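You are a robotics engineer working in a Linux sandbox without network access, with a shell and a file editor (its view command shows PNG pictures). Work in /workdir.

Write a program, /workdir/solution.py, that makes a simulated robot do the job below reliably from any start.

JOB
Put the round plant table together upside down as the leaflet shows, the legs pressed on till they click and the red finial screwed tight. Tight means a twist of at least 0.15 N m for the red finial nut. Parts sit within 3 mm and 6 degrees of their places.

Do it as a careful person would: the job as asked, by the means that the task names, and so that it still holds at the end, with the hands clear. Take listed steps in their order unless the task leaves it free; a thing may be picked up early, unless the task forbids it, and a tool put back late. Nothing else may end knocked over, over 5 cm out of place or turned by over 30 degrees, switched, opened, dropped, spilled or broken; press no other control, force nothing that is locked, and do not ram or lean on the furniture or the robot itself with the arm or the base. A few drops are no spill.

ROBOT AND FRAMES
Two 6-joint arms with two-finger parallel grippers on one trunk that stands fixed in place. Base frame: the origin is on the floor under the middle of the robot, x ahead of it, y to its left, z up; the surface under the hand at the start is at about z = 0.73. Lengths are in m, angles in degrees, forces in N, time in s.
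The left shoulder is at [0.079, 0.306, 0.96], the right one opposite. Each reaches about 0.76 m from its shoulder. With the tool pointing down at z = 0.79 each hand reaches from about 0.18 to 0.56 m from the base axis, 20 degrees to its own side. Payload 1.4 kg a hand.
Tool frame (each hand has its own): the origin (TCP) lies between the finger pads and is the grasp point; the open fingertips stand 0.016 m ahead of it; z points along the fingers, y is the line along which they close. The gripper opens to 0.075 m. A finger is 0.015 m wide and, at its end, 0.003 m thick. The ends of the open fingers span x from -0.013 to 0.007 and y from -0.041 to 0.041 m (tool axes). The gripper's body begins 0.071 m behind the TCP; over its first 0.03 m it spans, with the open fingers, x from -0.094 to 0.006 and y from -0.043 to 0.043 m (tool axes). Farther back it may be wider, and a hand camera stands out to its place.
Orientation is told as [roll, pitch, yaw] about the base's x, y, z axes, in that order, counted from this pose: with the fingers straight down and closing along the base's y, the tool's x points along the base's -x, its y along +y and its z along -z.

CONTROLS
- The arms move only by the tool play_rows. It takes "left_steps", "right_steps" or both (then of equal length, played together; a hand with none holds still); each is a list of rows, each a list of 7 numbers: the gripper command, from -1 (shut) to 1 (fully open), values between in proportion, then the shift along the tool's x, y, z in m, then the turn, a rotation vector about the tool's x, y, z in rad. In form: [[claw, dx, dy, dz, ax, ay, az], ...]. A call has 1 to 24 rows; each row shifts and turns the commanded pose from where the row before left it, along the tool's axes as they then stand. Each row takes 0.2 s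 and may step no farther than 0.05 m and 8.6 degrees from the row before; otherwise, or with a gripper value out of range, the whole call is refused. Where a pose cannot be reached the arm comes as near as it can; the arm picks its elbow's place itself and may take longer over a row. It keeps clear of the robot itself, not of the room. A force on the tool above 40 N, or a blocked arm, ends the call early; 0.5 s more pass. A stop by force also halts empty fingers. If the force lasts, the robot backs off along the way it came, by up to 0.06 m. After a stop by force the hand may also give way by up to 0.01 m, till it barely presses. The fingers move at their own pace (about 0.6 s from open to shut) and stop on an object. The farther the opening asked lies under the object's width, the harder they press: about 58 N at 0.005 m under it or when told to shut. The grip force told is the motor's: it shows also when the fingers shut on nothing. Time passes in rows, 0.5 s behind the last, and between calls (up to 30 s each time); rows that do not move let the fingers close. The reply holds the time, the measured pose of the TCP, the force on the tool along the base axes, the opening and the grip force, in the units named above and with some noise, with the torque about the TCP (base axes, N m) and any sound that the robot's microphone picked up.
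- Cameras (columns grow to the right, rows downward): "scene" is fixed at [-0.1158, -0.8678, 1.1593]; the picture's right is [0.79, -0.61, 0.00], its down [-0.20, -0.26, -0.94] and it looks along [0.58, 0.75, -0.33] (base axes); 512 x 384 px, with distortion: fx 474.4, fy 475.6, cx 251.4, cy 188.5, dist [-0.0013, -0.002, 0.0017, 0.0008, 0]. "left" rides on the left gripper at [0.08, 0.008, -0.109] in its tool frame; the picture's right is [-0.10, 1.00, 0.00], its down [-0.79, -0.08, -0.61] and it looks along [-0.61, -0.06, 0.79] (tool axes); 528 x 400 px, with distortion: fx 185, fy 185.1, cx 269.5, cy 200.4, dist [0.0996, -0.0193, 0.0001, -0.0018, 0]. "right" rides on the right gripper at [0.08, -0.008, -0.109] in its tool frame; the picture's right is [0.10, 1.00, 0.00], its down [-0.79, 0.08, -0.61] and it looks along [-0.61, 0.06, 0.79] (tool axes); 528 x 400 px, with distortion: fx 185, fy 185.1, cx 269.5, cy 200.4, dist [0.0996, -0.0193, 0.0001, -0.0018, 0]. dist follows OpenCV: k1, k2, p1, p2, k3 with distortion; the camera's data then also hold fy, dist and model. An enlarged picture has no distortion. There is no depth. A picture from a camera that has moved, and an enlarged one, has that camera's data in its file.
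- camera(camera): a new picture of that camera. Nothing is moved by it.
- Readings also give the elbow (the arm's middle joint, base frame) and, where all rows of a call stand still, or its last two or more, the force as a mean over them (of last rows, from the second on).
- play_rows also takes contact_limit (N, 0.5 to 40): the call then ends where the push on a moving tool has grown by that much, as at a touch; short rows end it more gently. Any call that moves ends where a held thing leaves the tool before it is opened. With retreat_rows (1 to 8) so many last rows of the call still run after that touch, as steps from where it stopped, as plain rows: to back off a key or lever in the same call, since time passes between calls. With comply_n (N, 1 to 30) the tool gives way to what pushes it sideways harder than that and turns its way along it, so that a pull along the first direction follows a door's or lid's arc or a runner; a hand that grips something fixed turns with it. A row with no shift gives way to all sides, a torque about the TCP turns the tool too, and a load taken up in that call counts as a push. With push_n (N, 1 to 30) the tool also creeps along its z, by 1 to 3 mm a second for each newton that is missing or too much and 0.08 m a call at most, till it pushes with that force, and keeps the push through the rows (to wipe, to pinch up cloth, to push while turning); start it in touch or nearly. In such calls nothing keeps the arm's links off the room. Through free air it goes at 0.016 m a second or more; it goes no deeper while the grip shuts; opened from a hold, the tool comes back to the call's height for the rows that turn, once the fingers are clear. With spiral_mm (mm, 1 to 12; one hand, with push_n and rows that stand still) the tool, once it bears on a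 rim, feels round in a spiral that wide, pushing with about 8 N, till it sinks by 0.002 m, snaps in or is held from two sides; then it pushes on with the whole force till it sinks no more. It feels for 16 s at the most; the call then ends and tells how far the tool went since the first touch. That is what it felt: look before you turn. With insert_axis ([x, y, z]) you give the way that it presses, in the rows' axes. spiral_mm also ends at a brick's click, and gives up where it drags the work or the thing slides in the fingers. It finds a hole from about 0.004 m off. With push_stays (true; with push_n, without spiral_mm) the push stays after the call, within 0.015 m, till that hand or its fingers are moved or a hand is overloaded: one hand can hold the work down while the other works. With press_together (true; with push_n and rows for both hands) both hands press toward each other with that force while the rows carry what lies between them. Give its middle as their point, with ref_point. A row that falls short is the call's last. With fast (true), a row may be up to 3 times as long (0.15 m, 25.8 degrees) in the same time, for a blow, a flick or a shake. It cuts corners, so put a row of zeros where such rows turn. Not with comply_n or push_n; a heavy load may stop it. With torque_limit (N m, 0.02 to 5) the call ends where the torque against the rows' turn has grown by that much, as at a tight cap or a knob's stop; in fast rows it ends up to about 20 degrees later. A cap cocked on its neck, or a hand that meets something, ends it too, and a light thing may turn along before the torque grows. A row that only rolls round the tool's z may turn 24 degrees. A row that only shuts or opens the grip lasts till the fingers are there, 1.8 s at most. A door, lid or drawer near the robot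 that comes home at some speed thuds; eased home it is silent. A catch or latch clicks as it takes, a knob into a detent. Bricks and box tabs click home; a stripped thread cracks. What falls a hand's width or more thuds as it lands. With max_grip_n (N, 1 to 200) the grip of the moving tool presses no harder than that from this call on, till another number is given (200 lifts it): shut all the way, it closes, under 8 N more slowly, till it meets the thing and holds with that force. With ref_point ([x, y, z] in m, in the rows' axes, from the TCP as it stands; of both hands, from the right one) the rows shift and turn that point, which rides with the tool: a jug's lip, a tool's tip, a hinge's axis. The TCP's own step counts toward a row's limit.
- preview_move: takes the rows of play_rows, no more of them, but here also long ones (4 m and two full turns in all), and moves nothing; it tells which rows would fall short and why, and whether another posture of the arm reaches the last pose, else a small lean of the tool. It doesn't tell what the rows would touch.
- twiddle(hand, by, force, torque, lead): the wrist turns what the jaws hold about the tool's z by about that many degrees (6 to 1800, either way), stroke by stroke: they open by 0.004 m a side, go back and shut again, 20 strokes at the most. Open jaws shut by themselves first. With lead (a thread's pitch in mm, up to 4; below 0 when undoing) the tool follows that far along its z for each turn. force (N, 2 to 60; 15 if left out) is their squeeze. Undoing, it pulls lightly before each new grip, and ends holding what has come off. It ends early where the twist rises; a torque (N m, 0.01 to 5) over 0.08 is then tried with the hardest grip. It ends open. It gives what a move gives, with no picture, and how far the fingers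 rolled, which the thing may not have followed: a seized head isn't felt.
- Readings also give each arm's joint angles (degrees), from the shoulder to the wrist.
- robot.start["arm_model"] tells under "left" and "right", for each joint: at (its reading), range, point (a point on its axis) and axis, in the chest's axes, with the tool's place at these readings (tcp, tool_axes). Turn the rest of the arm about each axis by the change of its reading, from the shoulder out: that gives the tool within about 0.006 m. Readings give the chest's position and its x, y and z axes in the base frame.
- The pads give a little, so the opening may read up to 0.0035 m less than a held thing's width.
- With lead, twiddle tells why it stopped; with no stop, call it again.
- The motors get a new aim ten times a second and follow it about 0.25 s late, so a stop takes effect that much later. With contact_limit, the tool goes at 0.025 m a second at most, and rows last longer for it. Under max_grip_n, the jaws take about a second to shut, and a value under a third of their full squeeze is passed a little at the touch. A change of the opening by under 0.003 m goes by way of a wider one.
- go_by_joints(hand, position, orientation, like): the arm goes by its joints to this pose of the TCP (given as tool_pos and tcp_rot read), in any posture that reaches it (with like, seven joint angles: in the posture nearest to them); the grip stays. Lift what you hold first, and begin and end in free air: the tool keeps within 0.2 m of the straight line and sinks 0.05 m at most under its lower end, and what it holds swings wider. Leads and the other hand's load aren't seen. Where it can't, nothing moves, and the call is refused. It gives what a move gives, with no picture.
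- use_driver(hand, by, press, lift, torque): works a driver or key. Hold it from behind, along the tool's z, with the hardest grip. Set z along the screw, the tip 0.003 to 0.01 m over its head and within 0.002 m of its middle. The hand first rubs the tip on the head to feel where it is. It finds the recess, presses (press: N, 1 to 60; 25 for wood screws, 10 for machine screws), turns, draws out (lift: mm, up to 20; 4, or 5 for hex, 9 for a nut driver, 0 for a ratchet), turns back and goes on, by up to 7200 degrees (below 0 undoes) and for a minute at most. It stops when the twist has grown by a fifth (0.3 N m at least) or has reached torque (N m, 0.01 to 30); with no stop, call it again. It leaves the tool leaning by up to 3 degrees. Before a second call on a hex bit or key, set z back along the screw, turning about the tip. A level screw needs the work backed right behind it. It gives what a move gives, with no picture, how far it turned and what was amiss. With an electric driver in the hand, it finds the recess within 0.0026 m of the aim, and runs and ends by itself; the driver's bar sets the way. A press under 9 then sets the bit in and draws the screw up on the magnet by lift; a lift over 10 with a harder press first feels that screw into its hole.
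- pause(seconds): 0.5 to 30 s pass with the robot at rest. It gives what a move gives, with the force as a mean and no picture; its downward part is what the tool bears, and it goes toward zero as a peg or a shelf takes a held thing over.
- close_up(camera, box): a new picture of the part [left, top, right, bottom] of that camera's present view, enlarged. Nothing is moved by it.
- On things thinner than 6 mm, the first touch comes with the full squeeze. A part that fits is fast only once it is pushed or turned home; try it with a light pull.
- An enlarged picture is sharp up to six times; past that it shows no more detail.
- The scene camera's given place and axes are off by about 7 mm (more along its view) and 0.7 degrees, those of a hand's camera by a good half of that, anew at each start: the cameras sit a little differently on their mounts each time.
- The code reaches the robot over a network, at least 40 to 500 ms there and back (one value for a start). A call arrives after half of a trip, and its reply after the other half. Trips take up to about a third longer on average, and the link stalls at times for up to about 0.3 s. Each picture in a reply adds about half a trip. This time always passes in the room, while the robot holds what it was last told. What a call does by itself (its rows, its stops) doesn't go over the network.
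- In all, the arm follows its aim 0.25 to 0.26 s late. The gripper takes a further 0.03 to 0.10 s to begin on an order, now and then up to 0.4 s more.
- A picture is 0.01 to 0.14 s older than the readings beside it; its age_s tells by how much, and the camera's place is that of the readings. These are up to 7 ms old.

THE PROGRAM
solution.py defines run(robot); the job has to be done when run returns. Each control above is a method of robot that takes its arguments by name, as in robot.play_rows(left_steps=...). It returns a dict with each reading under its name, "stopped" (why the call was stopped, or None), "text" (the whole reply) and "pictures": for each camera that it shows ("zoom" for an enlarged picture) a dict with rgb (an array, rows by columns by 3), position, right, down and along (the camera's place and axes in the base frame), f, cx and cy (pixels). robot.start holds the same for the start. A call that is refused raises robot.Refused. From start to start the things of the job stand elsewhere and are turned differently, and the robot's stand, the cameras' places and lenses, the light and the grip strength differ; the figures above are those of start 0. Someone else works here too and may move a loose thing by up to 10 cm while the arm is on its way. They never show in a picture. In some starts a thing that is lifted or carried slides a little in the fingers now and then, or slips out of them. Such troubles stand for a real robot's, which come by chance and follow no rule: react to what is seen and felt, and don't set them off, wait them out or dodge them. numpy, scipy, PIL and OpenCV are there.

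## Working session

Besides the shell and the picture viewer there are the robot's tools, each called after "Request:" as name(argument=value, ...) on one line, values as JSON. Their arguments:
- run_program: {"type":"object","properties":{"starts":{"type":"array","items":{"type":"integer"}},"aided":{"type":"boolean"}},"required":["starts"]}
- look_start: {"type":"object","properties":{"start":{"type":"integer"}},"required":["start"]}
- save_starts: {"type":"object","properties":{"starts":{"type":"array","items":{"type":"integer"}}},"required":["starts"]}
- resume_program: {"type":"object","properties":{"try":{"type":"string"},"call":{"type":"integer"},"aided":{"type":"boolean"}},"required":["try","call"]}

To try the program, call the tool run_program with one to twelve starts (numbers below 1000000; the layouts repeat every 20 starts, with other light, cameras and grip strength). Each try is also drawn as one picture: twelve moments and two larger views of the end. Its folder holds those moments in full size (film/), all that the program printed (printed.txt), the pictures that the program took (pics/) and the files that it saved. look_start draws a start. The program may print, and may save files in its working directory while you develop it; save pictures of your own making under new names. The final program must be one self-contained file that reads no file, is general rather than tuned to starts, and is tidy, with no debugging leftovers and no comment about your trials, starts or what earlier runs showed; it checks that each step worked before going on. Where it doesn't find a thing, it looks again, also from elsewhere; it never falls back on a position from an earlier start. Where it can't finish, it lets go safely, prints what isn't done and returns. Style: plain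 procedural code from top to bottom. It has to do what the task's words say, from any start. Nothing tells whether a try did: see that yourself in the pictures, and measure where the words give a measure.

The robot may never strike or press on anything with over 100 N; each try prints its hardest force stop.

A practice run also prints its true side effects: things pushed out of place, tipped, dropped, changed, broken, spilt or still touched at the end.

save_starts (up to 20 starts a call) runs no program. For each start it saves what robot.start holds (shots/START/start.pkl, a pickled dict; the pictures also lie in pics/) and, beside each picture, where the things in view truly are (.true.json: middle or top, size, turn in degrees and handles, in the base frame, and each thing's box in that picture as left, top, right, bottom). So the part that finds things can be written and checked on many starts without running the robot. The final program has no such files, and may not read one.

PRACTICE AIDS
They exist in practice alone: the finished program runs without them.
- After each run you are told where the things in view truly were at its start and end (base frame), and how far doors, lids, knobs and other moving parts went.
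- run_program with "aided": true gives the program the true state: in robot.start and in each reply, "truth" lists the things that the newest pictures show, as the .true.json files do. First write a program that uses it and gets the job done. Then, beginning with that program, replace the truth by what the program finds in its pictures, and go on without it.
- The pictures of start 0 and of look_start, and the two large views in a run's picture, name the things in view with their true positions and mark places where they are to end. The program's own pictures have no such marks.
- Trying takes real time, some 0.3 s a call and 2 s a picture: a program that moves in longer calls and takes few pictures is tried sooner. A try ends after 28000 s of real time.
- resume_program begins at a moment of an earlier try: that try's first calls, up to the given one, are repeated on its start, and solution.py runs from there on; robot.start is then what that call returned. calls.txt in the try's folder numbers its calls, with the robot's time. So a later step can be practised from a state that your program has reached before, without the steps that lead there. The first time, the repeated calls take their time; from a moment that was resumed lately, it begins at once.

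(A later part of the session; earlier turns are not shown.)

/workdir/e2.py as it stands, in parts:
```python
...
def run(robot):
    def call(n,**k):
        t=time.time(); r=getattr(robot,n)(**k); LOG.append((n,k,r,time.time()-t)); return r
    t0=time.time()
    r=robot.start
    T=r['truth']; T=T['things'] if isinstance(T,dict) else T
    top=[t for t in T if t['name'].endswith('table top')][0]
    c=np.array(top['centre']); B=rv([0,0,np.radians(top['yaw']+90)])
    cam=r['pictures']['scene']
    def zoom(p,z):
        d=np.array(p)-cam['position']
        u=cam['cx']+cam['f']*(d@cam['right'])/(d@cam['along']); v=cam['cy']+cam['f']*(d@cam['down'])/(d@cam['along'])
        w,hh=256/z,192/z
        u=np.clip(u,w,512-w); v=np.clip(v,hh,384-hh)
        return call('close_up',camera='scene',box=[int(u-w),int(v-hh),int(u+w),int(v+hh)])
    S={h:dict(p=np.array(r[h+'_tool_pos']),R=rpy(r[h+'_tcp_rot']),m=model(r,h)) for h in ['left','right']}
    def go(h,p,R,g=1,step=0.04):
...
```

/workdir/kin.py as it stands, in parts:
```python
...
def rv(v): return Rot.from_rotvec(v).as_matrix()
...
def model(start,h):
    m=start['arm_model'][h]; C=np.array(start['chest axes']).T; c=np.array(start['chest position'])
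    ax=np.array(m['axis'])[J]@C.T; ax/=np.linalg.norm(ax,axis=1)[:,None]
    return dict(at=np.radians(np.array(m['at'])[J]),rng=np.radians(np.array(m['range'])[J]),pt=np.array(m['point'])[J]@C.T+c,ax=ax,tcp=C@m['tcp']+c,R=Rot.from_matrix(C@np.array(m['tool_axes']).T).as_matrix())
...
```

View /workdir/v/m.png

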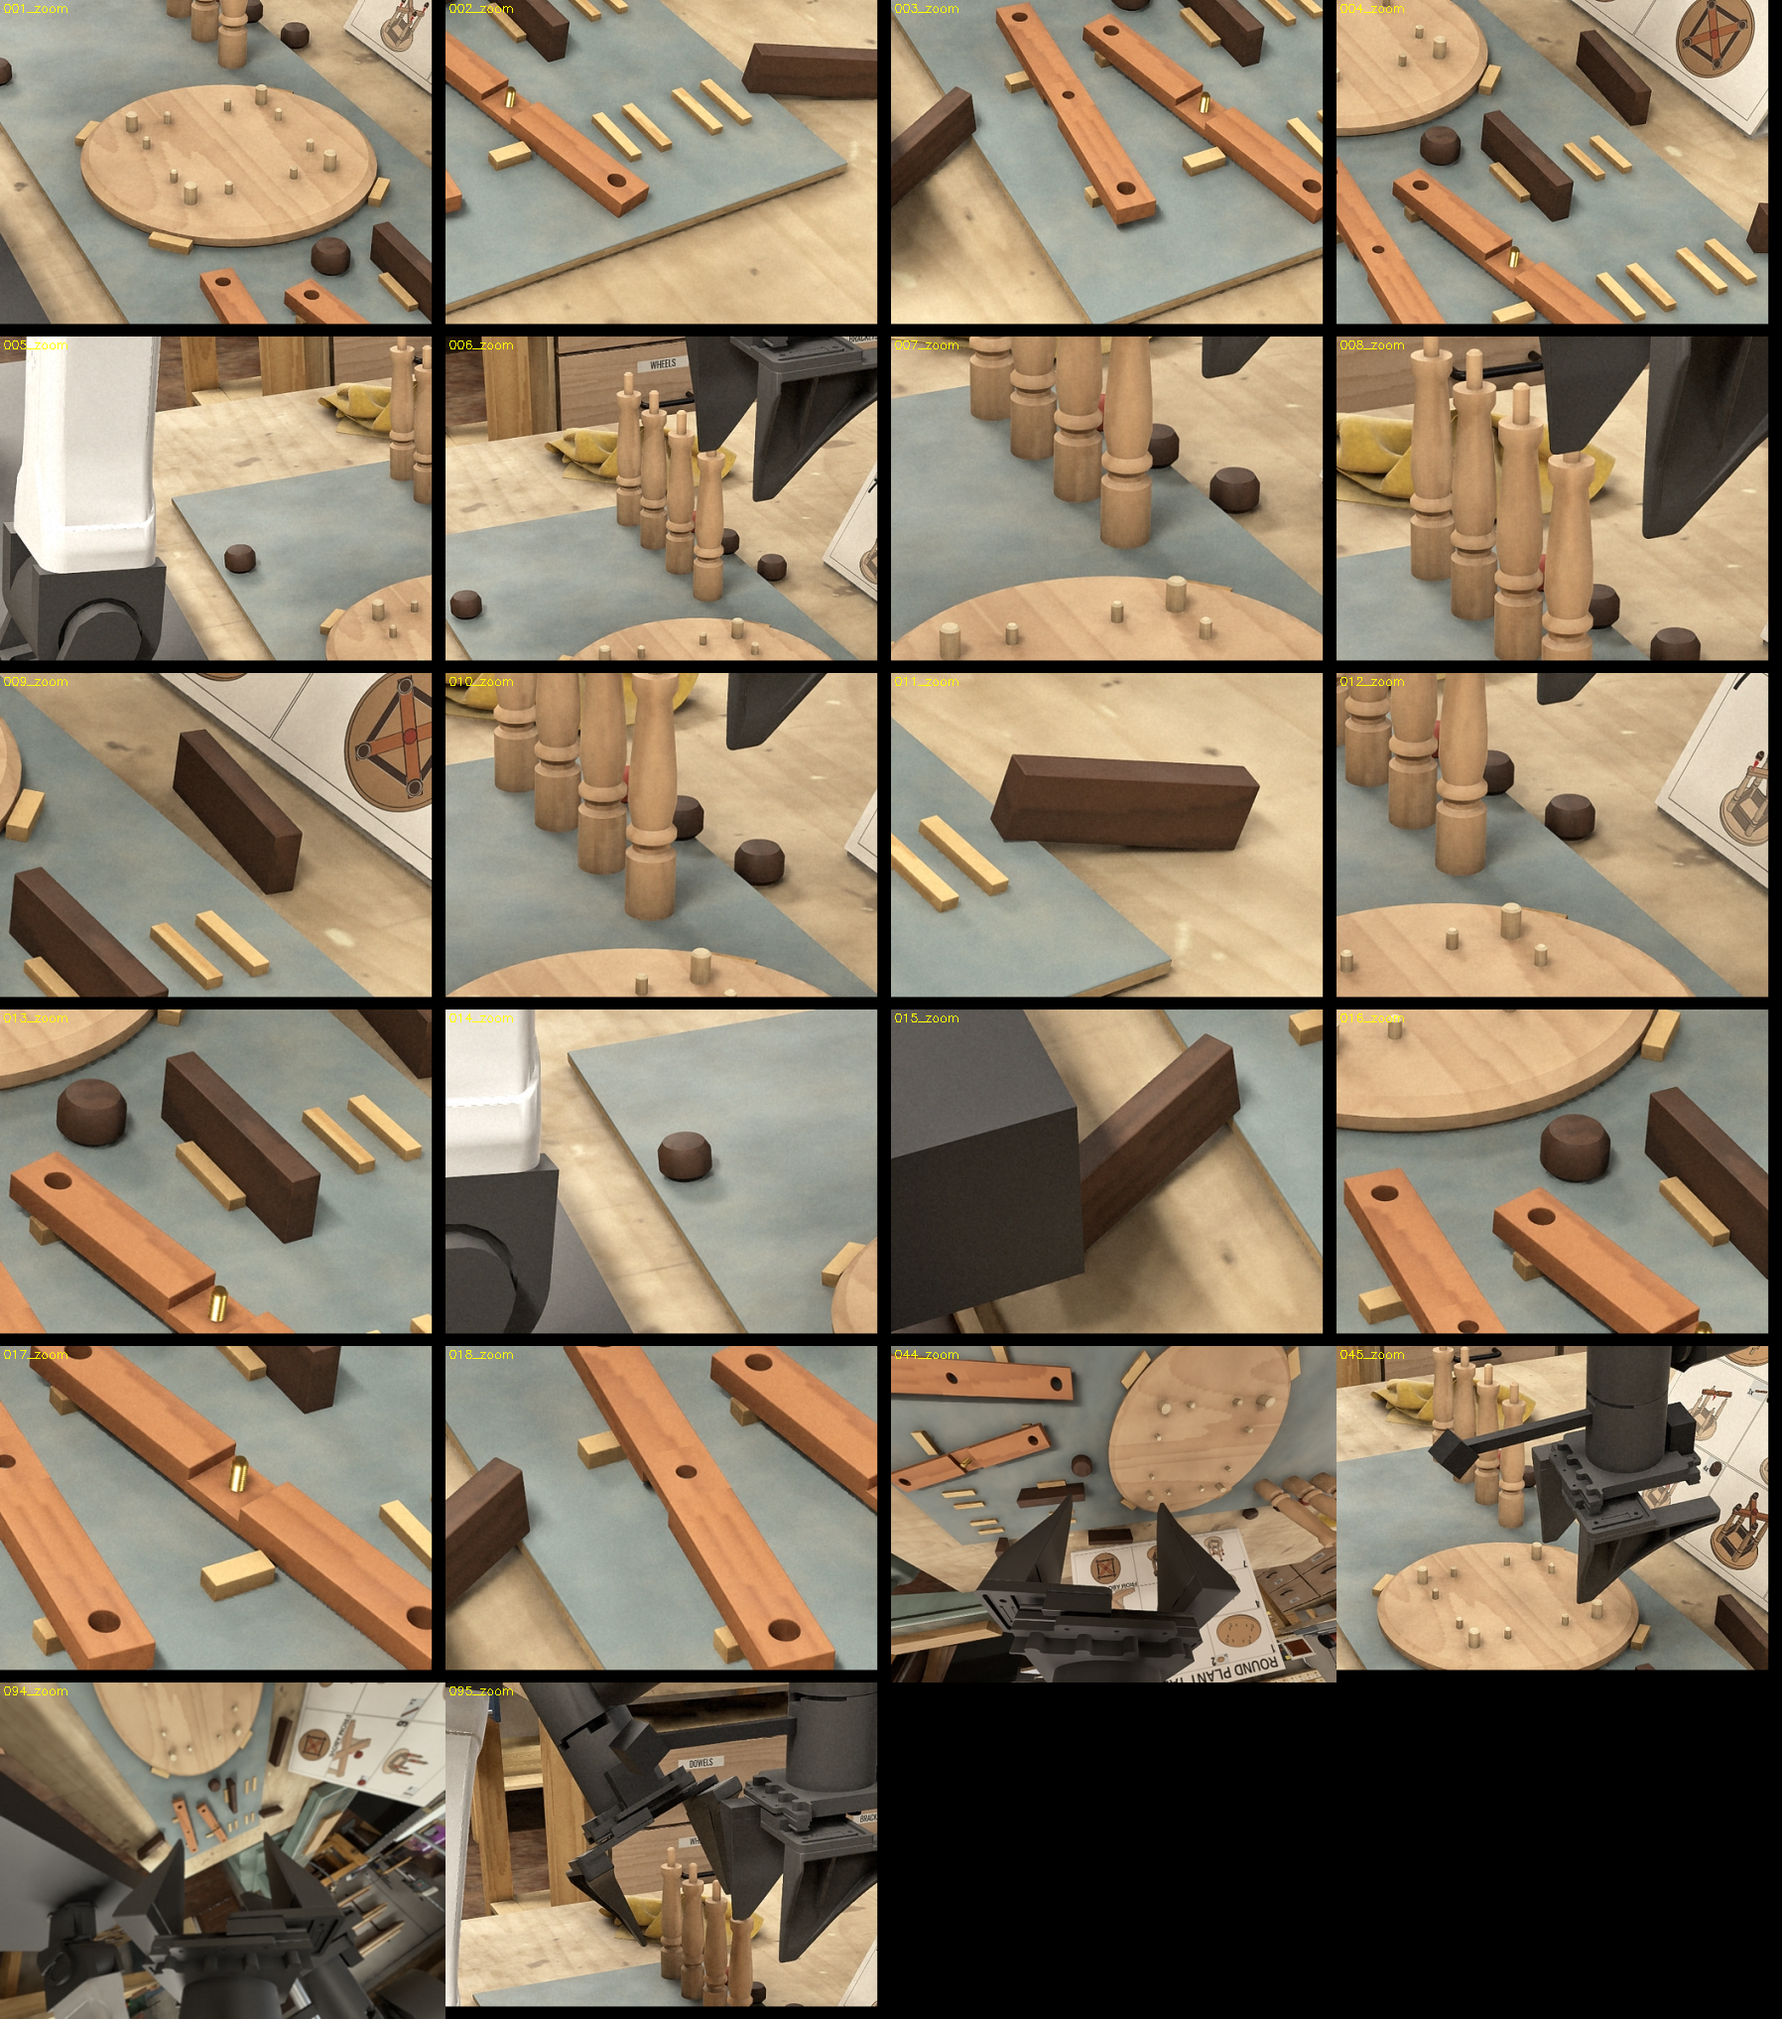

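```bash
cd /workdir; cat > m1.py <<'E'
from kin import *
import cv2,sys
from scipy.optimize import least_squares
from scipy.ndimage import map_coordinates
np.set_printoptions(precision=4,suppress=True,linewidth=200)
def proj(c,P,x=np.zeros(6)):
    R=np.array([c['right'],c['down'],c['along']]).T
    R=rv(x[3:6])@R
    d=(P-c['position']-x[:3])@R
    a,b=d[...,0]/d[...,2],d[...,1]/d[...,2]
    if 'dist' in c:
        k1,k2,p1,p2,k3=c['dist'];r2=a*a+b*b;s=1+k1*r2+k2*r2*r2
        a,b=a*s+2*p1*a*b+p2*(r2+2*a*a),b*s+p1*(r2+2*b*b)+2*p2*a*b
    return np.stack([c['cx']+c['f']*a,c['cy']+c.get('fy',c['f'])*b],-1)
st,L=pickle.load(open('runs/005_start13/log.pkl','rb'))
Z=[l[2]['pictures']['zoom'] for l in L if l[0]=='close_up' and l[1]['camera']=='scene'][:18]
O=np.array([0.405,-0.09,0.73])
P=[];T=[]
for s in np.linspace(-0.39,0.39,80):
    for x in (-0.15,0.15): P.append([x,s,0.009]);T.append([0,np.sign(x),0])
for s in np.linspace(-0.14,0.14,30):
    for y in (-0.4,0.4): P.append([s,y,0.009]);T.append([-np.sign(y),0,0])
P=np.array(P)+O;T=np.array(T)
x=np.zeros(6)
for W in (40,10,4):
    obs=[]
    for c in Z:
        im=c['rgb'].astype(float);bl=cv2.GaussianBlur((im[...,2]-im[...,0])/(im.sum(2)+10),(0,0),1)
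        u=proj(c,P,x);t=proj(c,P+T*1e-3,x)-u;t/=np.linalg.norm(t,axis=1)[:,None];n=np.c_[-t[:,1],t[:,0]]
        ok=(u[:,0]>5)&(u[:,0]<507)&(u[:,1]>5)&(u[:,1]<379)
        s=np.arange(-W,W+.1,0.25)
        S=u[:,None]+s[None,:,None]*n[:,None]
        v=map_coordinates(bl,[S[...,1],S[...,0]],order=3,mode='nearest');g=-np.gradient(v,axis=1)*4
        k=g.argmax(1);ok&=g.max(1)>0.02
        obs.append((c,P[ok],n[ok],S[np.arange(len(k)),k][ok]))
    f=lambda x:np.concatenate([((proj(c,p,x)-m)*n).sum(1) for c,p,n,m in obs])
    x=least_squares(f,x,loss='cauchy',f_scale=W/8).x
    print(x,np.median(abs(f(x))),len(f(x)))
pickle.dump(x,open('x13.pkl','wb'))
def ortho(x0,x1,y0,y1,z,res,cams):
    X,Y=np.meshgrid(np.arange(x0,x1,res),np.arange(y0,y1,res),indexing='ij')
    G=np.stack([X,Y,X*0+z],-1)+O
    out=np.zeros(X.shape+(3,),np.uint8)
    for c in cams:
        u=proj(c,G,x).astype(np.float32)
        ok=(u[...,0]>0)&(u[...,0]<511)&(u[...,1]>0)&(u[...,1]<383)
        out[ok]=cv2.remap(c['rgb'],u[...,0],u[...,1],cv2.INTER_CUBIC)[ok]
    out=out[:,:,::-1].copy()
    for a in np.arange(np.ceil(x0*50),x1*50): cv2.putText(out,'%d'%(a*20),(0,int((a/50-x0)/res)+4),0,0.4,(0,0,255))
    for b in np.arange(np.ceil(y0*50),y1*50):
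        cv2.putText(out,'%d'%(b*20),(int((b/50-y0)/res)-12,10),0,0.4,(0,0,255))
        for a in np.arange(np.ceil(x0*50),x1*50): cv2.circle(out,(round((b/50-y0)/res),round((a/50-x0)/res)),1,(0,0,255),-1)
    return out
if __name__=='__main__':
    a=ortho(-0.16,0.16,-0.42,-0.13,0.015,0.0004,[st['pictures']['scene']]+Z[:5])
    b=ortho(-0.16,0.16,-0.13,0.14,0.025,0.0004,[st['pictures']['scene']]+Z[:5])
    cv2.imwrite('v/m.png',np.hstack([a,b]))
E
python3 m1.py
```

```text
[-0.0095 -0.0066 -0.0012 -0.0031  0.0042  0.0014] 0.6855967435825212 523
[-0.0076 -0.0071  0.0048 -0.0057  0.0102  0.001 ] 0.16693625431960302 495
[-0.0075 -0.007   0.0052 -0.0059  0.0106  0.0009] 0.18990094173474342 472
```

View /workdir/v/m.png

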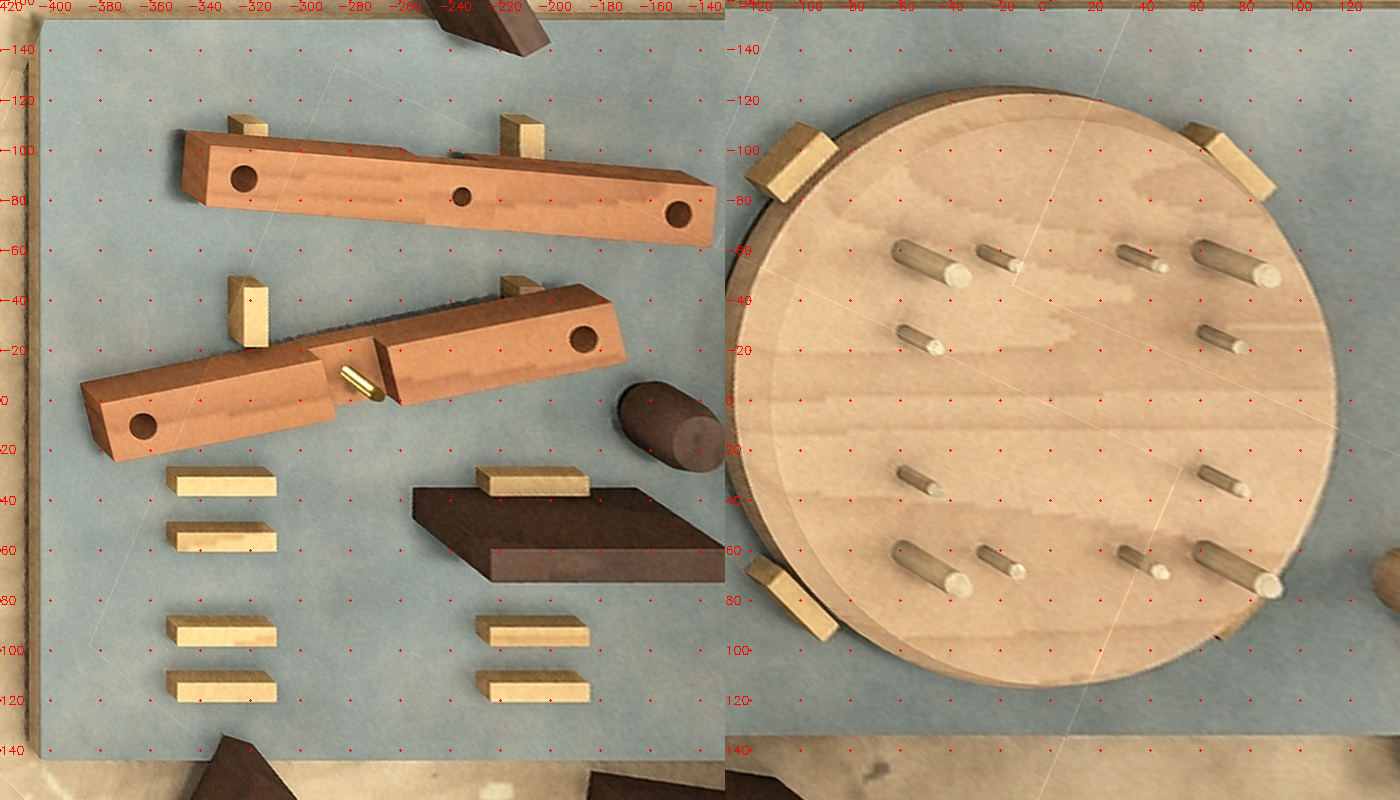

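```bash
cd /workdir; cat > m2.py <<'E'
from kin import *
import cv2,sys
from scipy.optimize import least_squares
from scipy.ndimage import map_coordinates
from m1 import proj
def load(run):
    st,L=pickle.load(open(f'runs/{run}/log.pkl','rb'))
    tr=st['truth']; tr=tr['things'] if isinstance(tr,dict) else tr
    Z=[l[2]['pictures']['zoom'] for l in L if l[0]=='close_up' and l[1]['camera']=='scene']
    O=np.array([t for t in tr if t['name'].endswith('top')][0]['centre']);O[2]=0.73
    P=[];T=[]
    for s in np.linspace(-0.39,0.39,80):
        for x in (-0.15,0.15): P.append([x,s,0.009]);T.append([0,np.sign(x),0])
    for s in np.linspace(-0.14,0.14,30):
        for y in (-0.4,0.4): P.append([s,y,0.009]);T.append([-np.sign(y),0,0])
    P=np.array(P)+O;T=np.array(T)
    x=np.zeros(6)
    for W in (50,10,4):
        obs=[]
        for c in Z:
            im=c['rgb'].astype(float);bl=cv2.GaussianBlur((im[...,2]-im[...,0])/(im.sum(2)+10),(0,0),1)
            u=proj(c,P,x);t=proj(c,P+T*1e-3,x)-u;t/=np.linalg.norm(t,axis=1)[:,None];n=np.c_[-t[:,1],t[:,0]]
            ok=(u[:,0]>5)&(u[:,0]<507)&(u[:,1]>5)&(u[:,1]<379)
            s=np.arange(-W,W+.1,0.25)
            S=u[:,None]+s[None,:,None]*n[:,None]
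            v=map_coordinates(bl,[S[...,1],S[...,0]],order=3,mode='nearest');g=-np.gradient(v,axis=1)*4
            k=g.argmax(1);ok&=g.max(1)>0.02
            obs.append((c,P[ok],n[ok],S[np.arange(len(k)),k][ok]))
        f=lambda x:np.concatenate([((proj(c,p,x)-m)*n).sum(1) for c,p,n,m in obs])
        x=least_squares(f,x,loss='cauchy',f_scale=W/8).x
    print(run,x,np.median(abs(f(x))),len(f(x)))
    return st,L,Z,tr,x
def side(c,x,p,r,z0,z1,res):
    d=np.array(p)-c['position']-x[:3];d[2]=0;d/=np.linalg.norm(d);e=np.array([d[1],-d[0],0])
    Zs,Rs=np.meshgrid(np.arange(z1,z0,-res),np.arange(-r,r,res),indexing='ij')
    G=np.array(p)+Rs[...,None]*e+Zs[...,None]*[0,0,1]
    u=proj(c,G,x).astype(np.float32)
    out=cv2.remap(c['rgb'],u[...,0],u[...,1],cv2.INTER_CUBIC)[:,:,::-1].copy()
    for z in np.arange(np.ceil(z0*200),z1*200):
        v=round((z1-z/200)/res)
        if z%2==0:cv2.putText(out,'%d'%(z*5),(0,v+4),0,0.4,(255,0,0))
        for a in np.arange(-3,4): cv2.circle(out,(round((a/200+r)/res),v),1,(255,0,0),-1)
    return out
if __name__=='__main__':
    st,L,Z,tr,x=load('005_start5')
    a=side(Z[6],x,[0.59,0.079,0.739],0.022,-0.012,0.088,0.000125)
    b=side(Z[7],x,[0.59,0.079,0.739],0.022,0.065,0.165,0.000125)
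    ex=[t for t in tr if 'stretcher' in t['name'] or 'nut' in t['name']]
    o=[]
    for t,c in zip(ex,Z[8:]):
        if 'finial' in t['name'] or 'foot' in t['name'] and t['centre'][0]<0.6: o.append(side(c,x,t['centre'][:2]+[t['foot_top_z'][0]],0.022,-0.015,0.035,0.000125)[:400])
    st,L,Z,tr,x=load('005_start1')
    ex=[t for t in tr if 'stretcher' in t['name'] or 'nut' in t['name']]
    for t,c in zip(ex,Z[8:]):
        if 'finial' in t['name'] : o.append(side(c,x,t['centre'][:2]+[t['foot_top_z'][0]],0.022,-0.015,0.035,0.000125)[:400])
    o.append(side(Z[0],x,[0.345,-0.15,0.755],0.022,-0.015,0.035,0.000125)[:400])
    cv2.imwrite('v/m.png',np.hstack([a[:800],b[:800]]+[np.vstack(o[i:i+2]) for i in (0,2,4)]))
E
python3 m2.py
```

```text
[-0.0095 -0.0066 -0.0012 -0.0031  0.0042  0.0014] 0.6855967435825212 523
[-0.0076 -0.0071  0.0048 -0.0057  0.0102  0.001 ] 0.16693625431960302 495
[-0.0075 -0.007   0.0052 -0.0059  0.0106  0.0009] 0.18990094173474342 472
005_start5 [-0.0045  0.011  -0.007   0.0039 -0.0153 -0.0129] 0.20850813267601123 641
005_start1 [ 0.0031  0.0039  0.0068  0.0046 -0.0217  0.0087] 0.23133112989181198 475
```

View /workdir/v/m.png

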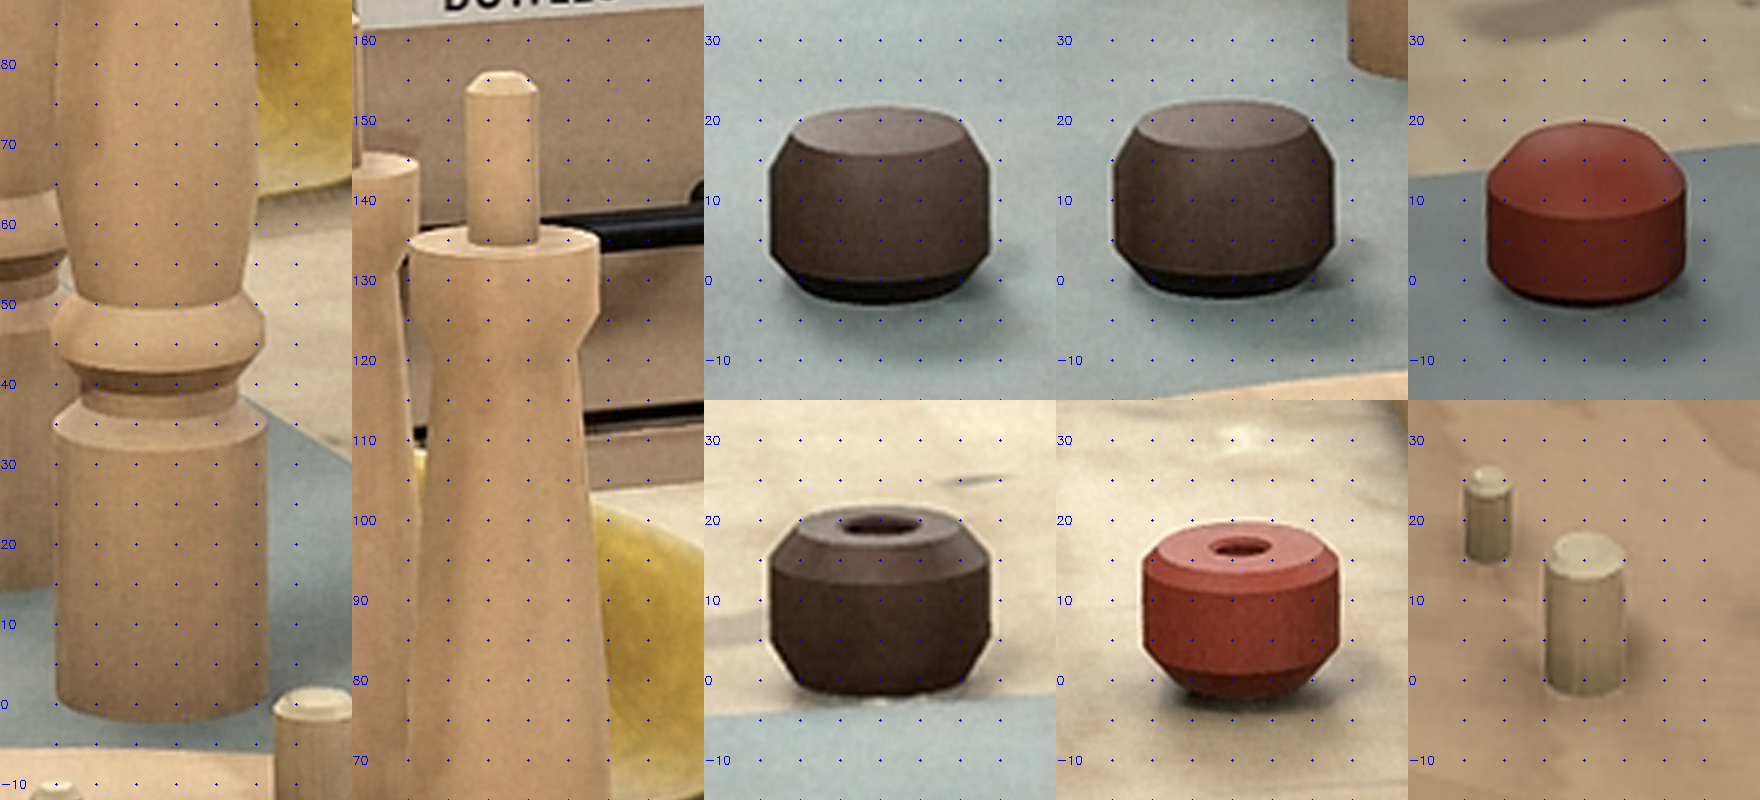

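```bash
mkdir -p /workdir/src; cd /workdir; cat > src/a_geom.py <<'E'
"""Puts the round plant table together upside down, in the order of its leaflet.

Every part, the parts board and the hands have a solid model. Poses are found by fitting the edges of these models
to the pictures. The parts board is the reference: each picture of a hand camera tells where that hand truly is, and
this feeds a running calibration of the arm.
"""
import itertools

import cv2
import numpy as np
from scipy.ndimage import map_coordinates
from scipy.spatial import ConvexHull

MM = 0.001
DEG = np.pi / 180
X, Y, Z = np.eye(3)
HANDS = ('left', 'right')


# ---------------------------------------------------------------------------------------------------------- poses

def turn(vector):
    """The rotation matrix of a rotation vector."""
    return cv2.Rodrigues(np.array(vector, float))[0]


def turn_vector(rotation):
    return cv2.Rodrigues(np.ascontiguousarray(rotation))[0].ravel()


def pose(position=(0, 0, 0), rotation=np.eye(3)):
    T = np.eye(4)
    T[:3, :3], T[:3, 3] = rotation, position
    return T


def inverse(T):
    return pose(-T[:3, 3] @ T[:3, :3], T[:3, :3].T)


def apply(T, points):
    return np.asarray(points) @ T[:3, :3].T + T[:3, 3]


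def shifted(T, by):
    return pose(T[:3, 3] + by, T[:3, :3])


def nudged(T, twist):
    """T shifted by twist[:3] and turned about its own origin by twist[3:], both in the outer axes."""
    return pose(T[:3, 3] + twist[:3], turn(twist[3:]) @ T[:3, :3])


def twist_between(A, B):
    """The twist that nudges A to B."""
    return np.concatenate([B[:3, 3] - A[:3, 3], turn_vector(B[:3, :3] @ A[:3, :3].T)])


def length(vectors):
    return np.sqrt(np.sum(np.square(vectors), axis=-1))


def unit(vectors):
    return vectors / np.maximum(length(vectors), 1e-12)[..., None]


def angle_between(a, b):
    return np.arccos(np.clip(unit(a) @ unit(b), -1, 1))


def swing(a, b):
    """The least rotation that takes direction a to direction b."""
    axis = np.cross(a, b)
    if length(axis) < 1e-9:
        axis = np.cross(a, [0.3, 0.5, 0.8])
    return turn(unit(axis) * angle_between(a, b))


# --------------------------------------------------------------------------------------------------------- solids

COLOURS = dict(bench=(205, 175, 130), felt=(125, 138, 135), beech=(200, 155, 112), pine=(205, 165, 100),
               dowel=(190, 160, 115), walnut=(72, 48, 38), cherry=(180, 105, 60), red=(145, 52, 36),
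               brass=(170, 135, 60), hole=(50, 28, 16), hand=(46, 44, 42), paper=(215, 208, 200))
PAINT = {name: index for index, name in enumerate(COLOURS)}
PALETTE = np.array(list(COLOURS.values()), float)


def hull(paint, corners_mm):
    """A convex solid round the given corners."""
    corners = np.array(corners_mm, float) * MM
    planes = ConvexHull(corners).equations
    planes = planes[np.unique(planes.round(6) + 0.0, axis=0, return_index=True)[1]]
    on = np.abs(corners @ planes[:, :3].T + planes[:, 3]) < 1e-7
    edges = [corners[[i, j]] for i, j in itertools.combinations(range(len(corners)), 2) if np.sum(on[i] & on[j]) > 1]
    middle = (corners.min(0) + corners.max(0)) / 2
    return dict(paint=PAINT[paint], planes=planes, corners=corners, edges=np.array(edges), middle=middle,
                reach=length(corners - middle).max())


def box(paint, xs, ys, zs, yaw=0.0):
    return hull(paint, np.array(list(itertools.product(xs, ys, zs))) @ turn(yaw * Z).T)


def lathe(paint, profile_mm, at_mm=(0, 0)):
    """A solid turned about an upright axis; the profile lists (radius, height) from below."""
    profile = np.array([(0, profile_mm[0][1]), *profile_mm, (0, profile_mm[-1][1])], float) * MM
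    radii, heights = profile[:, 0], profile[:, 1] + 2e-6 * np.arange(len(profile))
    foot = np.array([*at_mm, 0]) * MM
    return dict(paint=PAINT[paint], radii=radii, heights=heights, slopes=np.diff(radii) / np.diff(heights), foot=foot,
                middle=foot + Z * (heights[0] + heights[-1]) / 2, reach=np.hypot(radii.max(), np.ptp(heights) / 2))


def hole(radius_mm, at_mm, height_mm):
    """The mouth of a hole, as a dark disc in a level face."""
    return lathe('hole', [(radius_mm, height_mm - 0.03), (radius_mm, height_mm + 0.03)], at_mm)


def ray_hits(solid, eye, rays):
    """Distance to a solid along each ray (inf for a miss), and the normal there."""
    each = np.arange(len(rays))
    if 'planes' in solid:
        normals, offsets = solid['planes'][:, :3], solid['planes'][:, 3]
        rate = rays @ normals.T + 1e-13
        t = -(normals @ eye + offsets) / rate
        entry = np.where(rate < 0, t, -np.inf)
        face = entry.argmax(1)
        depth = entry[each, face]
        return np.where((depth > 0) & (depth < np.where(rate > 0, t, np.inf).min(1)), depth, np.inf), normals[face]
    lead = rays @ (solid['middle'] - eye)
    start = eye - solid['foot'] + lead[:, None] * rays
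    low, high, slopes = solid['heights'][:-1], solid['heights'][1:], solid['slopes']
    radius = solid['radii'][:-1] + slopes * (start[:, 2:] - low)
    growth = slopes * rays[:, 2:]
    a = np.sum(rays[:, :2] ** 2, 1, keepdims=True) - growth ** 2 + 1e-13
    b = np.sum(start[:, :2] * rays[:, :2], 1, keepdims=True) - radius * growth
    c = np.sum(start[:, :2] ** 2, 1, keepdims=True) - radius ** 2
    square = b * b - a * c
    t = (-b - np.sqrt(np.abs(square))) / a
    z = start[:, 2:] + t * rays[:, 2:]
    t = np.where((square >= 0) & (z >= low) & (z <= high) & (t + lead[:, None] > 0), t, np.inf)
    band = t.argmin(1)
    t = t[each, band]
    outward = unit((start + np.where(np.isfinite(t), t, 0)[:, None] * rays)[:, :2])
    return t + lead, unit(np.column_stack([outward, -slopes[band]]))


def cast(bodies, eye, rays):
    """What each ray meets first: distance, normal, paint and the body's index (-1: the bench)."""
    depth, normal = np.full(len(rays), 9.0), np.tile(Z, (len(rays), 1))
    paint, owner = np.full(len(rays), PAINT['bench']), np.full(len(rays), -1)
    for index, body in enumerate(bodies):
        R = body['T'][:3, :3]
        local_eye, local_rays = (eye - body['T'][:3, 3]) @ R, rays @ R
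        for solid in body['solids']:
            to = solid['middle'] - local_eye
            tangent = to @ to - solid['reach'] ** 2
            near = np.flatnonzero(local_rays @ to > (np.sqrt(tangent) if tangent > 0 else -9))
            if len(near):
                t, n = ray_hits(solid, local_eye, local_rays[near])
                first = t < depth[near]
                near = near[first]
                depth[near], normal[near], paint[near], owner[near] = t[first], n[first] @ R.T, solid['paint'], index
    return depth, normal, paint, owner


def solid_distance(solid, points):
    """About how far points lie outside a solid; below zero inside."""
    if 'planes' in solid:
        return (points @ solid['planes'][:, :3].T + solid['planes'][:, 3]).max(-1)
    heights, z = solid['heights'], points[..., 2]
    side = length((points - solid['foot'])[..., :2]) - np.interp(z, heights[1:-1], solid['radii'][1:-1])
    ends = np.maximum(heights[0] - z, z - heights[-1])
    return np.where((side > 0) & (ends > 0), np.hypot(side, ends), np.maximum(side, ends))


def along_lines(lines, spacing):
    """Evenly spaced points on line segments, with their directions."""
    spans = lines[:, 1] - lines[:, 0]
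    counts = np.round(length(spans) / spacing + 0.2).astype(int)
    which = np.repeat(np.arange(len(lines)), counts)
    share = (np.arange(len(which)) - np.repeat(np.cumsum(counts) - counts, counts) + 0.5) / counts[which]
    return lines[which, 0] + share[:, None] * spans[which], unit(spans)[which]


def ring(radius, height, angles):
    return np.stack(np.broadcast_arrays(radius * np.cos(angles), radius * np.sin(angles), height), -1)


def solid_edges(solid, eye, spacing):
    """Points and directions on all creases of a solid and on its outline as seen from eye."""
    if 'planes' in solid:
        return along_lines(solid['edges'], spacing)
    radii, heights, eye = solid['radii'], solid['heights'], eye - solid['foot']
    cosine = (radii[:-1] + solid['slopes'] * (eye[2] - heights[:-1])) / (length(eye[:2]) + 1e-9)
    bands = np.tile(np.flatnonzero(np.abs(cosine) < 1), 2)
    angles = np.arctan2(eye[1], eye[0]) + np.arccos(cosine[bands]) * np.repeat([1, -1], len(bands) // 2)
    found = [along_lines(np.stack([ring(radii[bands + k], heights[bands + k], angles) for k in (0, 1)], 1), spacing)]
    bends = np.abs(np.diff(np.arctan2(np.diff(heights), np.diff(radii))))
    for k in np.flatnonzero(bends > 15 * DEG) + 1:
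        angles = np.linspace(0, 2 * np.pi, max(8, int(2 * np.pi * radii[k] / spacing)), endpoint=False)
        found.append((ring(radii[k], heights[k], angles), ring(1.0, 0.0, angles + np.pi / 2)))
    return np.vstack([points for points, _ in found]) + solid['foot'], np.vstack([ways for _, ways in found])
E
cat > src/b_shapes.py <<'E'


# ------------------------------------------------------------------------------------------ the kit and the hands

BENCH_Z = 0.73
BOARD_HEIGHT = 9 * MM
CORNERS = [(60, 60), (-60, 60), (-60, -60), (60, -60)]
RAIL_DOWELS = [at for a in (-28, 28) for b in (-60, 60) for at in ((a, b), (b, a))]
TENON_SPAN = 60 * np.sqrt(2)
STRETCHER_ARMS = [box('cherry', (side * 12.6, side * 98.85), (-12, 12), (0, 12)) for side in (-1, 1)] + [
    hole(5.3, (side * TENON_SPAN, 0), z) for side in (-1, 1) for z in (0, 12)]

SOLIDS = dict(
    board=[box('pine', (-150, 150), (-400, 400), (0, 8)), box('felt', (-150, 150), (-400, 400), (8, 9))]
    + [box('pine', (121.5, 131.5), (-15, 15), (9, 17), yaw * DEG) for yaw in (45, 135, 225, 315)]
    + [box('pine', (x - 4, x + 4), (y - 20, y + 20), (9, 13)) for x in (34, 56, 94, 116) for y in (-205, -325)]
    + [box('pine', (x - 12, x + 12), (y - 5, y + 5), (9, 17)) for x in (-100, -35) for y in (-210, -320)],
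    top=[lathe('beech', [(117, 0), (120, 3), (120, 10), (114, 16)])]
    + [lathe('dowel', [(5, 16), (5, 30.5), (3.5, 32)], at) for at in CORNERS]
    + [lathe('dowel', [(3, 16), (3, 24.5), (1.8, 26)], at) for at in RAIL_DOWELS],
    rail=[box('walnut', (-45.5, 45.5), (-6.5, 6.5), (0, 30)), hole(3.5, (-28, 0), 0), hole(3.5, (28, 0), 0)],
    leg=[lathe('beech', [(13.5, 0), (13.5, 34), (10, 38), (10, 41), (13, 45), (13, 48), (10.5, 52), (12.3, 63),
                         (12.6, 76), (9.2, 121), (12, 127), (12, 135)]),
         lathe('beech', [(4.5, 135), (4.5, 154), (2.5, 156)]), hole(5.3, (0, 0), 0)],
    lower=STRETCHER_ARMS + [box('cherry', (-12.6, 12.6), (-12, 12), (0, 6)),
                            lathe('brass', [(3, 6), (3, 18), (2, 19)])],
    upper=STRETCHER_ARMS + [box('cherry', (-12.6, 12.6), (-12, 12), (6, 12)), hole(3.8, (0, 0), 6),
                            hole(3.8, (0, 0), 12)],
    nut=[lathe('red', [(10.5, 0), (12.5, 2), (12.5, 12), (8, 17), (4, 18)]), hole(3.6, (0, 0), 0)],
    foot=[lathe('walnut', [(10, 0), (14, 4.5), (14, 14), (11, 20)]), hole(4.9, (0, 0), 0)])


def finger(side):
    """One finger, with its pad in the plane y = 0 of the tool."""
    levels = [(16, -5, 7, 3), (-30, -32, 7, 16), (-60, -88, 7, 27), (-71, -88, 7, 27)]
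    return [hull('hand', [(x, side * y, z) for z, back, front, thick in pair for x in (back, front) for y in (0, thick)])
            for pair in zip(levels, levels[1:])]


FINGERS = {side: finger(side) for side in (-1, 1)}
PALM = [box('hand', (-94, 6), (-43, 43), (-101, -71)), lathe('hand', [(33, -175), (33, -101)], (-44, 0))]


def hand_bodies(T, opening):
    return [dict(solids=FINGERS[side], T=T @ pose(side * opening / 2 * Y)) for side in (-1, 1)] + [
        dict(solids=PALM, T=T)]
E
cat > src/c_vision.py <<'E'


# ------------------------------------------------------------------------------------------------------- pictures

def make_view(picture):
    """A picture with its lens and the pose T of its camera (x right, y down, z along)."""
    axes = np.column_stack([picture['right'], picture['down'], picture['along']])
    return dict(T=pose(picture['position'], turn(turn_vector(axes))), rgb=np.asarray(picture['rgb'], np.float32),
                f=np.array([picture['f'], picture.get('fy', picture['f'])]), dist=picture.get('dist', np.zeros(5)),
                centre=np.array([picture['cx'], picture['cy']]), size=np.array(picture['rgb'].shape[1::-1]))


def distort(view, ideal):
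    k1, k2, p1, p2, k3 = view['dist']
    a, b = ideal[..., 0], ideal[..., 1]
    r2 = np.minimum(a * a + b * b, 4.0)
    scale = 1 + r2 * (k1 + r2 * (k2 + r2 * k3))
    return np.stack([a * scale + 2 * p1 * a * b + p2 * (r2 + 2 * a * a),
                     b * scale + 2 * p2 * a * b + p1 * (r2 + 2 * b * b)], -1)


def project(view, points):
    local = (points - view['T'][:3, 3]) @ view['T'][:3, :3]
    ideal = np.clip(local[..., :2] / np.maximum(local[..., 2:], 1e-6), -9, 9)
    return view['centre'] + view['f'] * distort(view, ideal)


def pixel_rays(view, pixels):
    seen = ideal = (pixels - view['centre']) / view['f']
    for _ in range(8):
        ideal = ideal + 0.85 * (seen - distort(view, ideal))
    return unit(np.concatenate([ideal, np.ones_like(ideal[..., :1])], -1)) @ view['T'][:3, :3].T


def in_frame(view, pixels, margin=0):
    return np.all((pixels >= margin) & (pixels <= view['size'] - 1 - margin), -1)


def sample(view, pixels):
    """The colours at a two-dimensional array of pixels."""
    return cv2.remap(view['rgb'], pixels.astype(np.float32), None, cv2.INTER_CUBIC, borderMode=cv2.BORDER_REPLICATE)


CONTRAST = np.array([[1 / 3, 1 / 3, 1 / 3], [2, 0, -2], [1.5, -1.5, 0]])


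def visible_edges(view, bodies, others, spacing):
    """The edges that the bodies should show: points, pixels, normals in the picture, paint on either side."""
    eye, points, ways = view['T'][:3, 3], [], []
    for body in bodies:
        local_eye = apply(inverse(body['T']), eye)
        for solid in body['solids']:
            at, way = solid_edges(solid, local_eye, spacing * length(solid['middle'] - local_eye) / view['f'][0])
            points.append(apply(body['T'], at))
            ways.append(way @ body['T'][:3, :3].T)
    points, ways = np.vstack(points), np.vstack(ways)
    across = np.cross(ways, unit(points - eye))
    keep = in_frame(view, project(view, points), 4) & (length(across) > 0.3)
    points, ways, across = points[keep], ways[keep], unit(across[keep])
    rays = unit(np.vstack([points - 0.04 * MM * across, points + 0.04 * MM * across]) - eye)
    depth, normal, paint, _ = (a.reshape(2, len(points), *a.shape[1:]) for a in cast(bodies + others, eye, rays))
    outline = (paint[0] != paint[1]) | (np.abs(depth[0] - depth[1]) > 3 * MM)
    keep = (depth.min(0) > length(points - eye) - 1.5 * MM) & (outline | (np.sum(normal[0] * normal[1], 1) < 0.8))
    keep &= depth.min(0) < length(points - eye) + 1.5 * MM
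    points, ways, across = points[keep], ways[keep], across[keep]
    pixels = project(view, points)
    slopes = np.stack([project(view, points + 1e-5 * axis) - pixels for axis in (X, Y, Z)], -1) / 1e-5
    normals = unit(np.einsum('nij,nj->ni', slopes, ways)) @ [[0, 1], [-1, 0]]
    normals *= np.sign(np.einsum('ni,nij,nj->n', normals, slopes, across))[:, None]
    return dict(points=points, pixels=pixels, normals=normals, slopes=np.einsum('ni,nij->nj', normals, slopes),
                paint=paint.T[keep], outline=outline[keep])


def edge_candidates(view, edges, reach):
    """For each expected edge, the offsets (px) and strengths of the likeliest real edges within reach of it."""
    step = max(0.5, reach / 24)
    offsets = np.arange(-np.ceil(reach / step) - 3, np.ceil(reach / step) + 4) * step
    line = edges['pixels'][:, None] + offsets[:, None] * edges['normals'][:, None]
    beside = (edges['normals'] @ [[0, 1], [-1, 0]])[:, None]
    colours = sum(sample(view, line + k * beside) for k in (-1.5, -0.5, 0.5, 1.5)) / 4
    change = (colours[:, 4:] + 2 * colours[:, 3:-1] - 2 * colours[:, 1:-3] - colours[:, :-4]) @ CONTRAST.T / 4
    expected = (PALETTE[edges['paint'][:, 1]] - PALETTE[edges['paint'][:, 0]]) @ CONTRAST.T
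    score = np.where(length(expected)[:, None] > 65, np.einsum('nsc,nc->ns', change, unit(expected)),
                     np.abs(change[..., 0]))
    score = score / (colours.mean((1, 2))[:, None] + 30)
    before, here, after = score[:, :-2], score[:, 1:-1], score[:, 2:]
    peaks = np.where((here > before) & (here >= after) & in_frame(view, line[:, 3:-3], 1), here, 0)
    exact = offsets[3:-3] + step * (before - after) / np.minimum(2 * (before - 2 * here + after), -1e-9)
    best = np.argsort(-peaks, 1)[:, :4]
    peaks = np.take_along_axis(peaks, best, 1)
    strength = np.clip((peaks - 0.015) / 0.05, 0, 1) * peaks / np.maximum(peaks[:, :1], 1e-9)
    return np.where(strength > 0, np.take_along_axis(exact, best, 1), 0), strength


def match_edges(rates, offsets, strength, weight, reach, information, pull):
    """The change of the unknowns that lays the expected edges on real ones, by soft matches that grow ever sharper.

    rates tells how each edge moves (px) with each unknown; information and pull are the prior. Also returned are the
    information won and how well each edge was met (0 to 1).
    """
    change = np.zeros(rates.shape[1])
    for share in np.linspace(0, 1.25, 11):
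        width = (reach / 2) ** max(1 - share, 0) * np.maximum(0.8, reach / 12) ** min(share, 1)
        misses = offsets - (rates @ change)[:, None]
        likely = strength * np.exp(-0.5 * (misses / width[:, None]) ** 2)
        likely /= likely.sum(1, keepdims=True) + 0.08
        met = likely.sum(1)
        sure = weight / (0.6 * width) ** 2
        won = rates.T @ (rates * (sure * met)[:, None])
        change = np.linalg.solve(information + won, information @ pull + rates.T @ (sure * (likely * offsets).sum(1)))
    return change, won, met


def spread(shift, tilt):
    """The information matrix of a pose that is known to these standard deviations."""
    return np.diag(1 / np.concatenate([np.broadcast_to(shift, 3), np.broadcast_to(tilt, 3)]) ** 2)


def fit_pose(views, bodies, others, T, information, reaches, prior=None):
    """Moves the bodies, which ride on the frame T, till their edges lie on those in the views.

    Returns the new T, the information won, and the share and number of outline points that met a real edge.
    """
    prior, local = T if prior is None else prior, inverse(T)
    for reach in reaches:
        moved = [dict(body, T=T @ local @ body['T']) for body in bodies]
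        parts = []
        for view in views:
            edges = visible_edges(view, moved, others + view.get('hands', []), 4 + reach / 4)
            if len(edges['points']):
                rates = np.hstack([edges['slopes'], np.cross(edges['points'] - T[:3, 3], edges['slopes'])])
                weight = np.where(edges['outline'], 1.0, 0.5) * min(0.5, 40 / len(rates))
                parts.append((rates, *edge_candidates(view, edges, reach), weight, np.full(len(rates), float(reach)),
                              edges['outline']))
        if not parts:
            return dict(T=T, won=np.zeros((6, 6)), share=0.0, count=0)
        *data, outline = (np.concatenate(column) for column in zip(*parts))
        change, won, met = match_edges(*data, information, twist_between(T, prior))
        T = nudged(T, change)
    count = met[outline].sum()
    return dict(T=T, won=won, share=count / max(outline.sum(), 1), count=count)
E
cat > dev.py <<'E'
import glob,pickle,time,sys,json
exec(compile(''.join(open(f).read() for f in sorted(glob.glob('/workdir/src/[a-y]_*.py'))),'/workdir/build.py','exec'))
open('/workdir/build.py','w').write(''.join(open(f).read() for f in sorted(glob.glob('/workdir/src/[a-y]_*.py'))))
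np.set_printoptions(precision=2,suppress=True,linewidth=200)
KIND={'walnut apron rail':'rail','walnut bun foot':'foot','stretcher with the stud':'lower','stretcher with the middle hole':'upper','turned table leg':'leg','red finial nut':'nut','round plant table top':'top'}
def things(r):
    t=r['truth']; return t['things'] if isinstance(t,dict) else t
def true_board(tr):
    t=[t for t in tr if t['name'].endswith('table top')][0]
    return pose([*t['centre'][:2],0.73],turn(Z*(t['yaw']+90)*DEG))
def tw(t): return np.r_[t[:3]/MM,t[3:]/DEG]
def overlay(view,bodies,others=[],sc=2,sp=3,gain=1):
    im=cv2.resize(np.clip(view['rgb'][:,:,::-1]*gain,0,255).astype(np.uint8),None,fx=sc,fy=sc,interpolation=cv2.INTER_CUBIC)
    e=visible_edges(view,bodies,others,sp)
    for p,o in zip(e['pixels'],e['outline']):
        p=np.round((p+0.5)*sc-0.5).astype(int); im[p[1],p[0]]=(0,255,0) if o else (255,0,255)
    return im
def save(ims,n=3,name='v/m.png'):
    H=max(i.shape[0] for i in ims); W=max(i.shape[1] for i in ims)
    o=[cv2.copyMakeBorder(i,0,H-i.shape[0],0,W-i.shape[1],0) for i in ims]
    while len(o)%n: o.append(o[0]*0)
    cv2.imwrite('/workdir/'+name,np.vstack([np.hstack(o[i:i+n]) for i in range(0,len(o),n)]))
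def tool(r,h):
    a=np.array(r[h+'_tcp_rot'])*DEG
    return pose(r[h+'_tool_pos'],turn(a[2]*Z)@turn(a[1]*Y)@turn(a[0]*X)@np.diag([-1.,1,-1]))
E
cat > m3.py <<'E'
from dev import *
out={}
for run in sys.argv[1:]:
    st,L=pickle.load(open(f'runs/{run}/log.pkl','rb'))
    tr=things(st);B=true_board(tr)
    bodies=[dict(solids=SOLIDS['board'],T=B),dict(solids=SOLIDS['top'],T=B@pose(Z*0.009))]+[dict(solids=SOLIDS['leg'],T=pose([*t['centre'][:2],0.739])) for t in tr if 'leg' in t['name']]
    last=st;ims=[];res=[];prev={}
    for n,k,r,dt in L:
        if n=='play_rows': last=r
        if n=='camera' or n=='close_up' and k['camera']!='scene':
            h=k['camera'];v=make_view(list(r['pictures'].values())[0]);Tt=tool(last,h)
            mount=inverse(Tt)@v['T']
            t0=time.time()
            Tg=Tt@prev.get(h,np.eye(4))
            for reaches in ([30],[16],[8],[3],[3]):
                v['T']=Tg@mount;v['hands']=hand_bodies(Tg,0.075)
                f=fit_pose([v],bodies,[],Tg,spread(0.01,5*DEG),reaches)
                Tg=Tg@inverse(f['T'])@Tg
            v['T']=Tg@mount
            prev[h]=inverse(Tt)@Tg
            print(h[0],np.array(last[h+'_joint angles'])[[0,1,3,4,5,6]].round(1),tw(twist_between(Tt,Tg)).round(1),'%.2f %d'%(f['share'],f['count']),tw(np.sqrt(np.diag(np.linalg.inv(f['won']))))[[2,3]],'%.1fs'%(time.time()-t0))
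            res.append(dict(h=h,q=np.array(last[h+'_joint angles'])[[0,1,3,4,5,6]]*DEG,Tt=Tt,Tg=Tg,won=f['won'],mount=mount,share=f['share'],cmd=last['cmd'],view=v))
            ims.append(overlay(v,bodies+hand_bodies(Tg,0.075),sc=1.6))
    pickle.dump(res,open(f'runs/{run}/loc.pkl','wb'))
    save([ims[i] for i in (0,3,12,-1)],2)
E
python3 m3.py 005_start1
```

```text
r [ 21.   11.9 127.6  22.9 108.1 -30.6] [-2.  -2.  -0.7  2.   0.  -2.9] 0.84 375 [0.28 0.07] 0.1s
r [ 19.2  12.8 106.7  43.2  73.8  40.2] [-0.7 -3.2  1.8  0.8  1.5 -3. ] 0.86 527 [0.45 0.07] 0.1s
r [ 27.9   9.6 128.2  31.6 102.9  -6.6] [-1.4 -2.4  0.3  1.4  0.4 -3.2] 0.84 516 [0.43 0.07] 0.1s
r [  8.6   7.4  91.8  67.4  74.9 -18.7] [-3.1 -1.1  1.5  1.4  1.  -2.9] 0.84 489 [0.74 0.12] 0.1s
r [  8.5  22.4 105.   46.4  82.2  13.2] [-0.6 -0.5  3.   1.   0.8 -3.2] 0.84 442 [0.27 0.07] 0.1s
r [  8.9  24.2 105.7  46.7  83.2  14.3] [-5.   1.2 11.5 -1.8  0.6 -4.1] 0.89 4 [19.09  3.61] 0.1sTraceback (most recent call last):
  File "/workdir/m3.py", line 21, in <module>
    print(h[0],np.array(last[h+'_joint angles'])[[0,1,3,4,5,6]].round(1),tw(twist_between(Tt,Tg)).round(1),'%.2f %d'%(f['share'],f['count']),tw(np.sqrt(np.diag(np.linalg.inv(f['won']))))[[2,3]],'%.1fs'%(time.time()-t0))
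                                                                                                                                                                ~~~~~~~~~~~~~^^^^^^^^^^
    ainv = _umath_linalg.inv(a, signature=signature)
    raise LinAlgError("Singular matrix")
numpy.linalg.LinAlgError: Singular matrix
```

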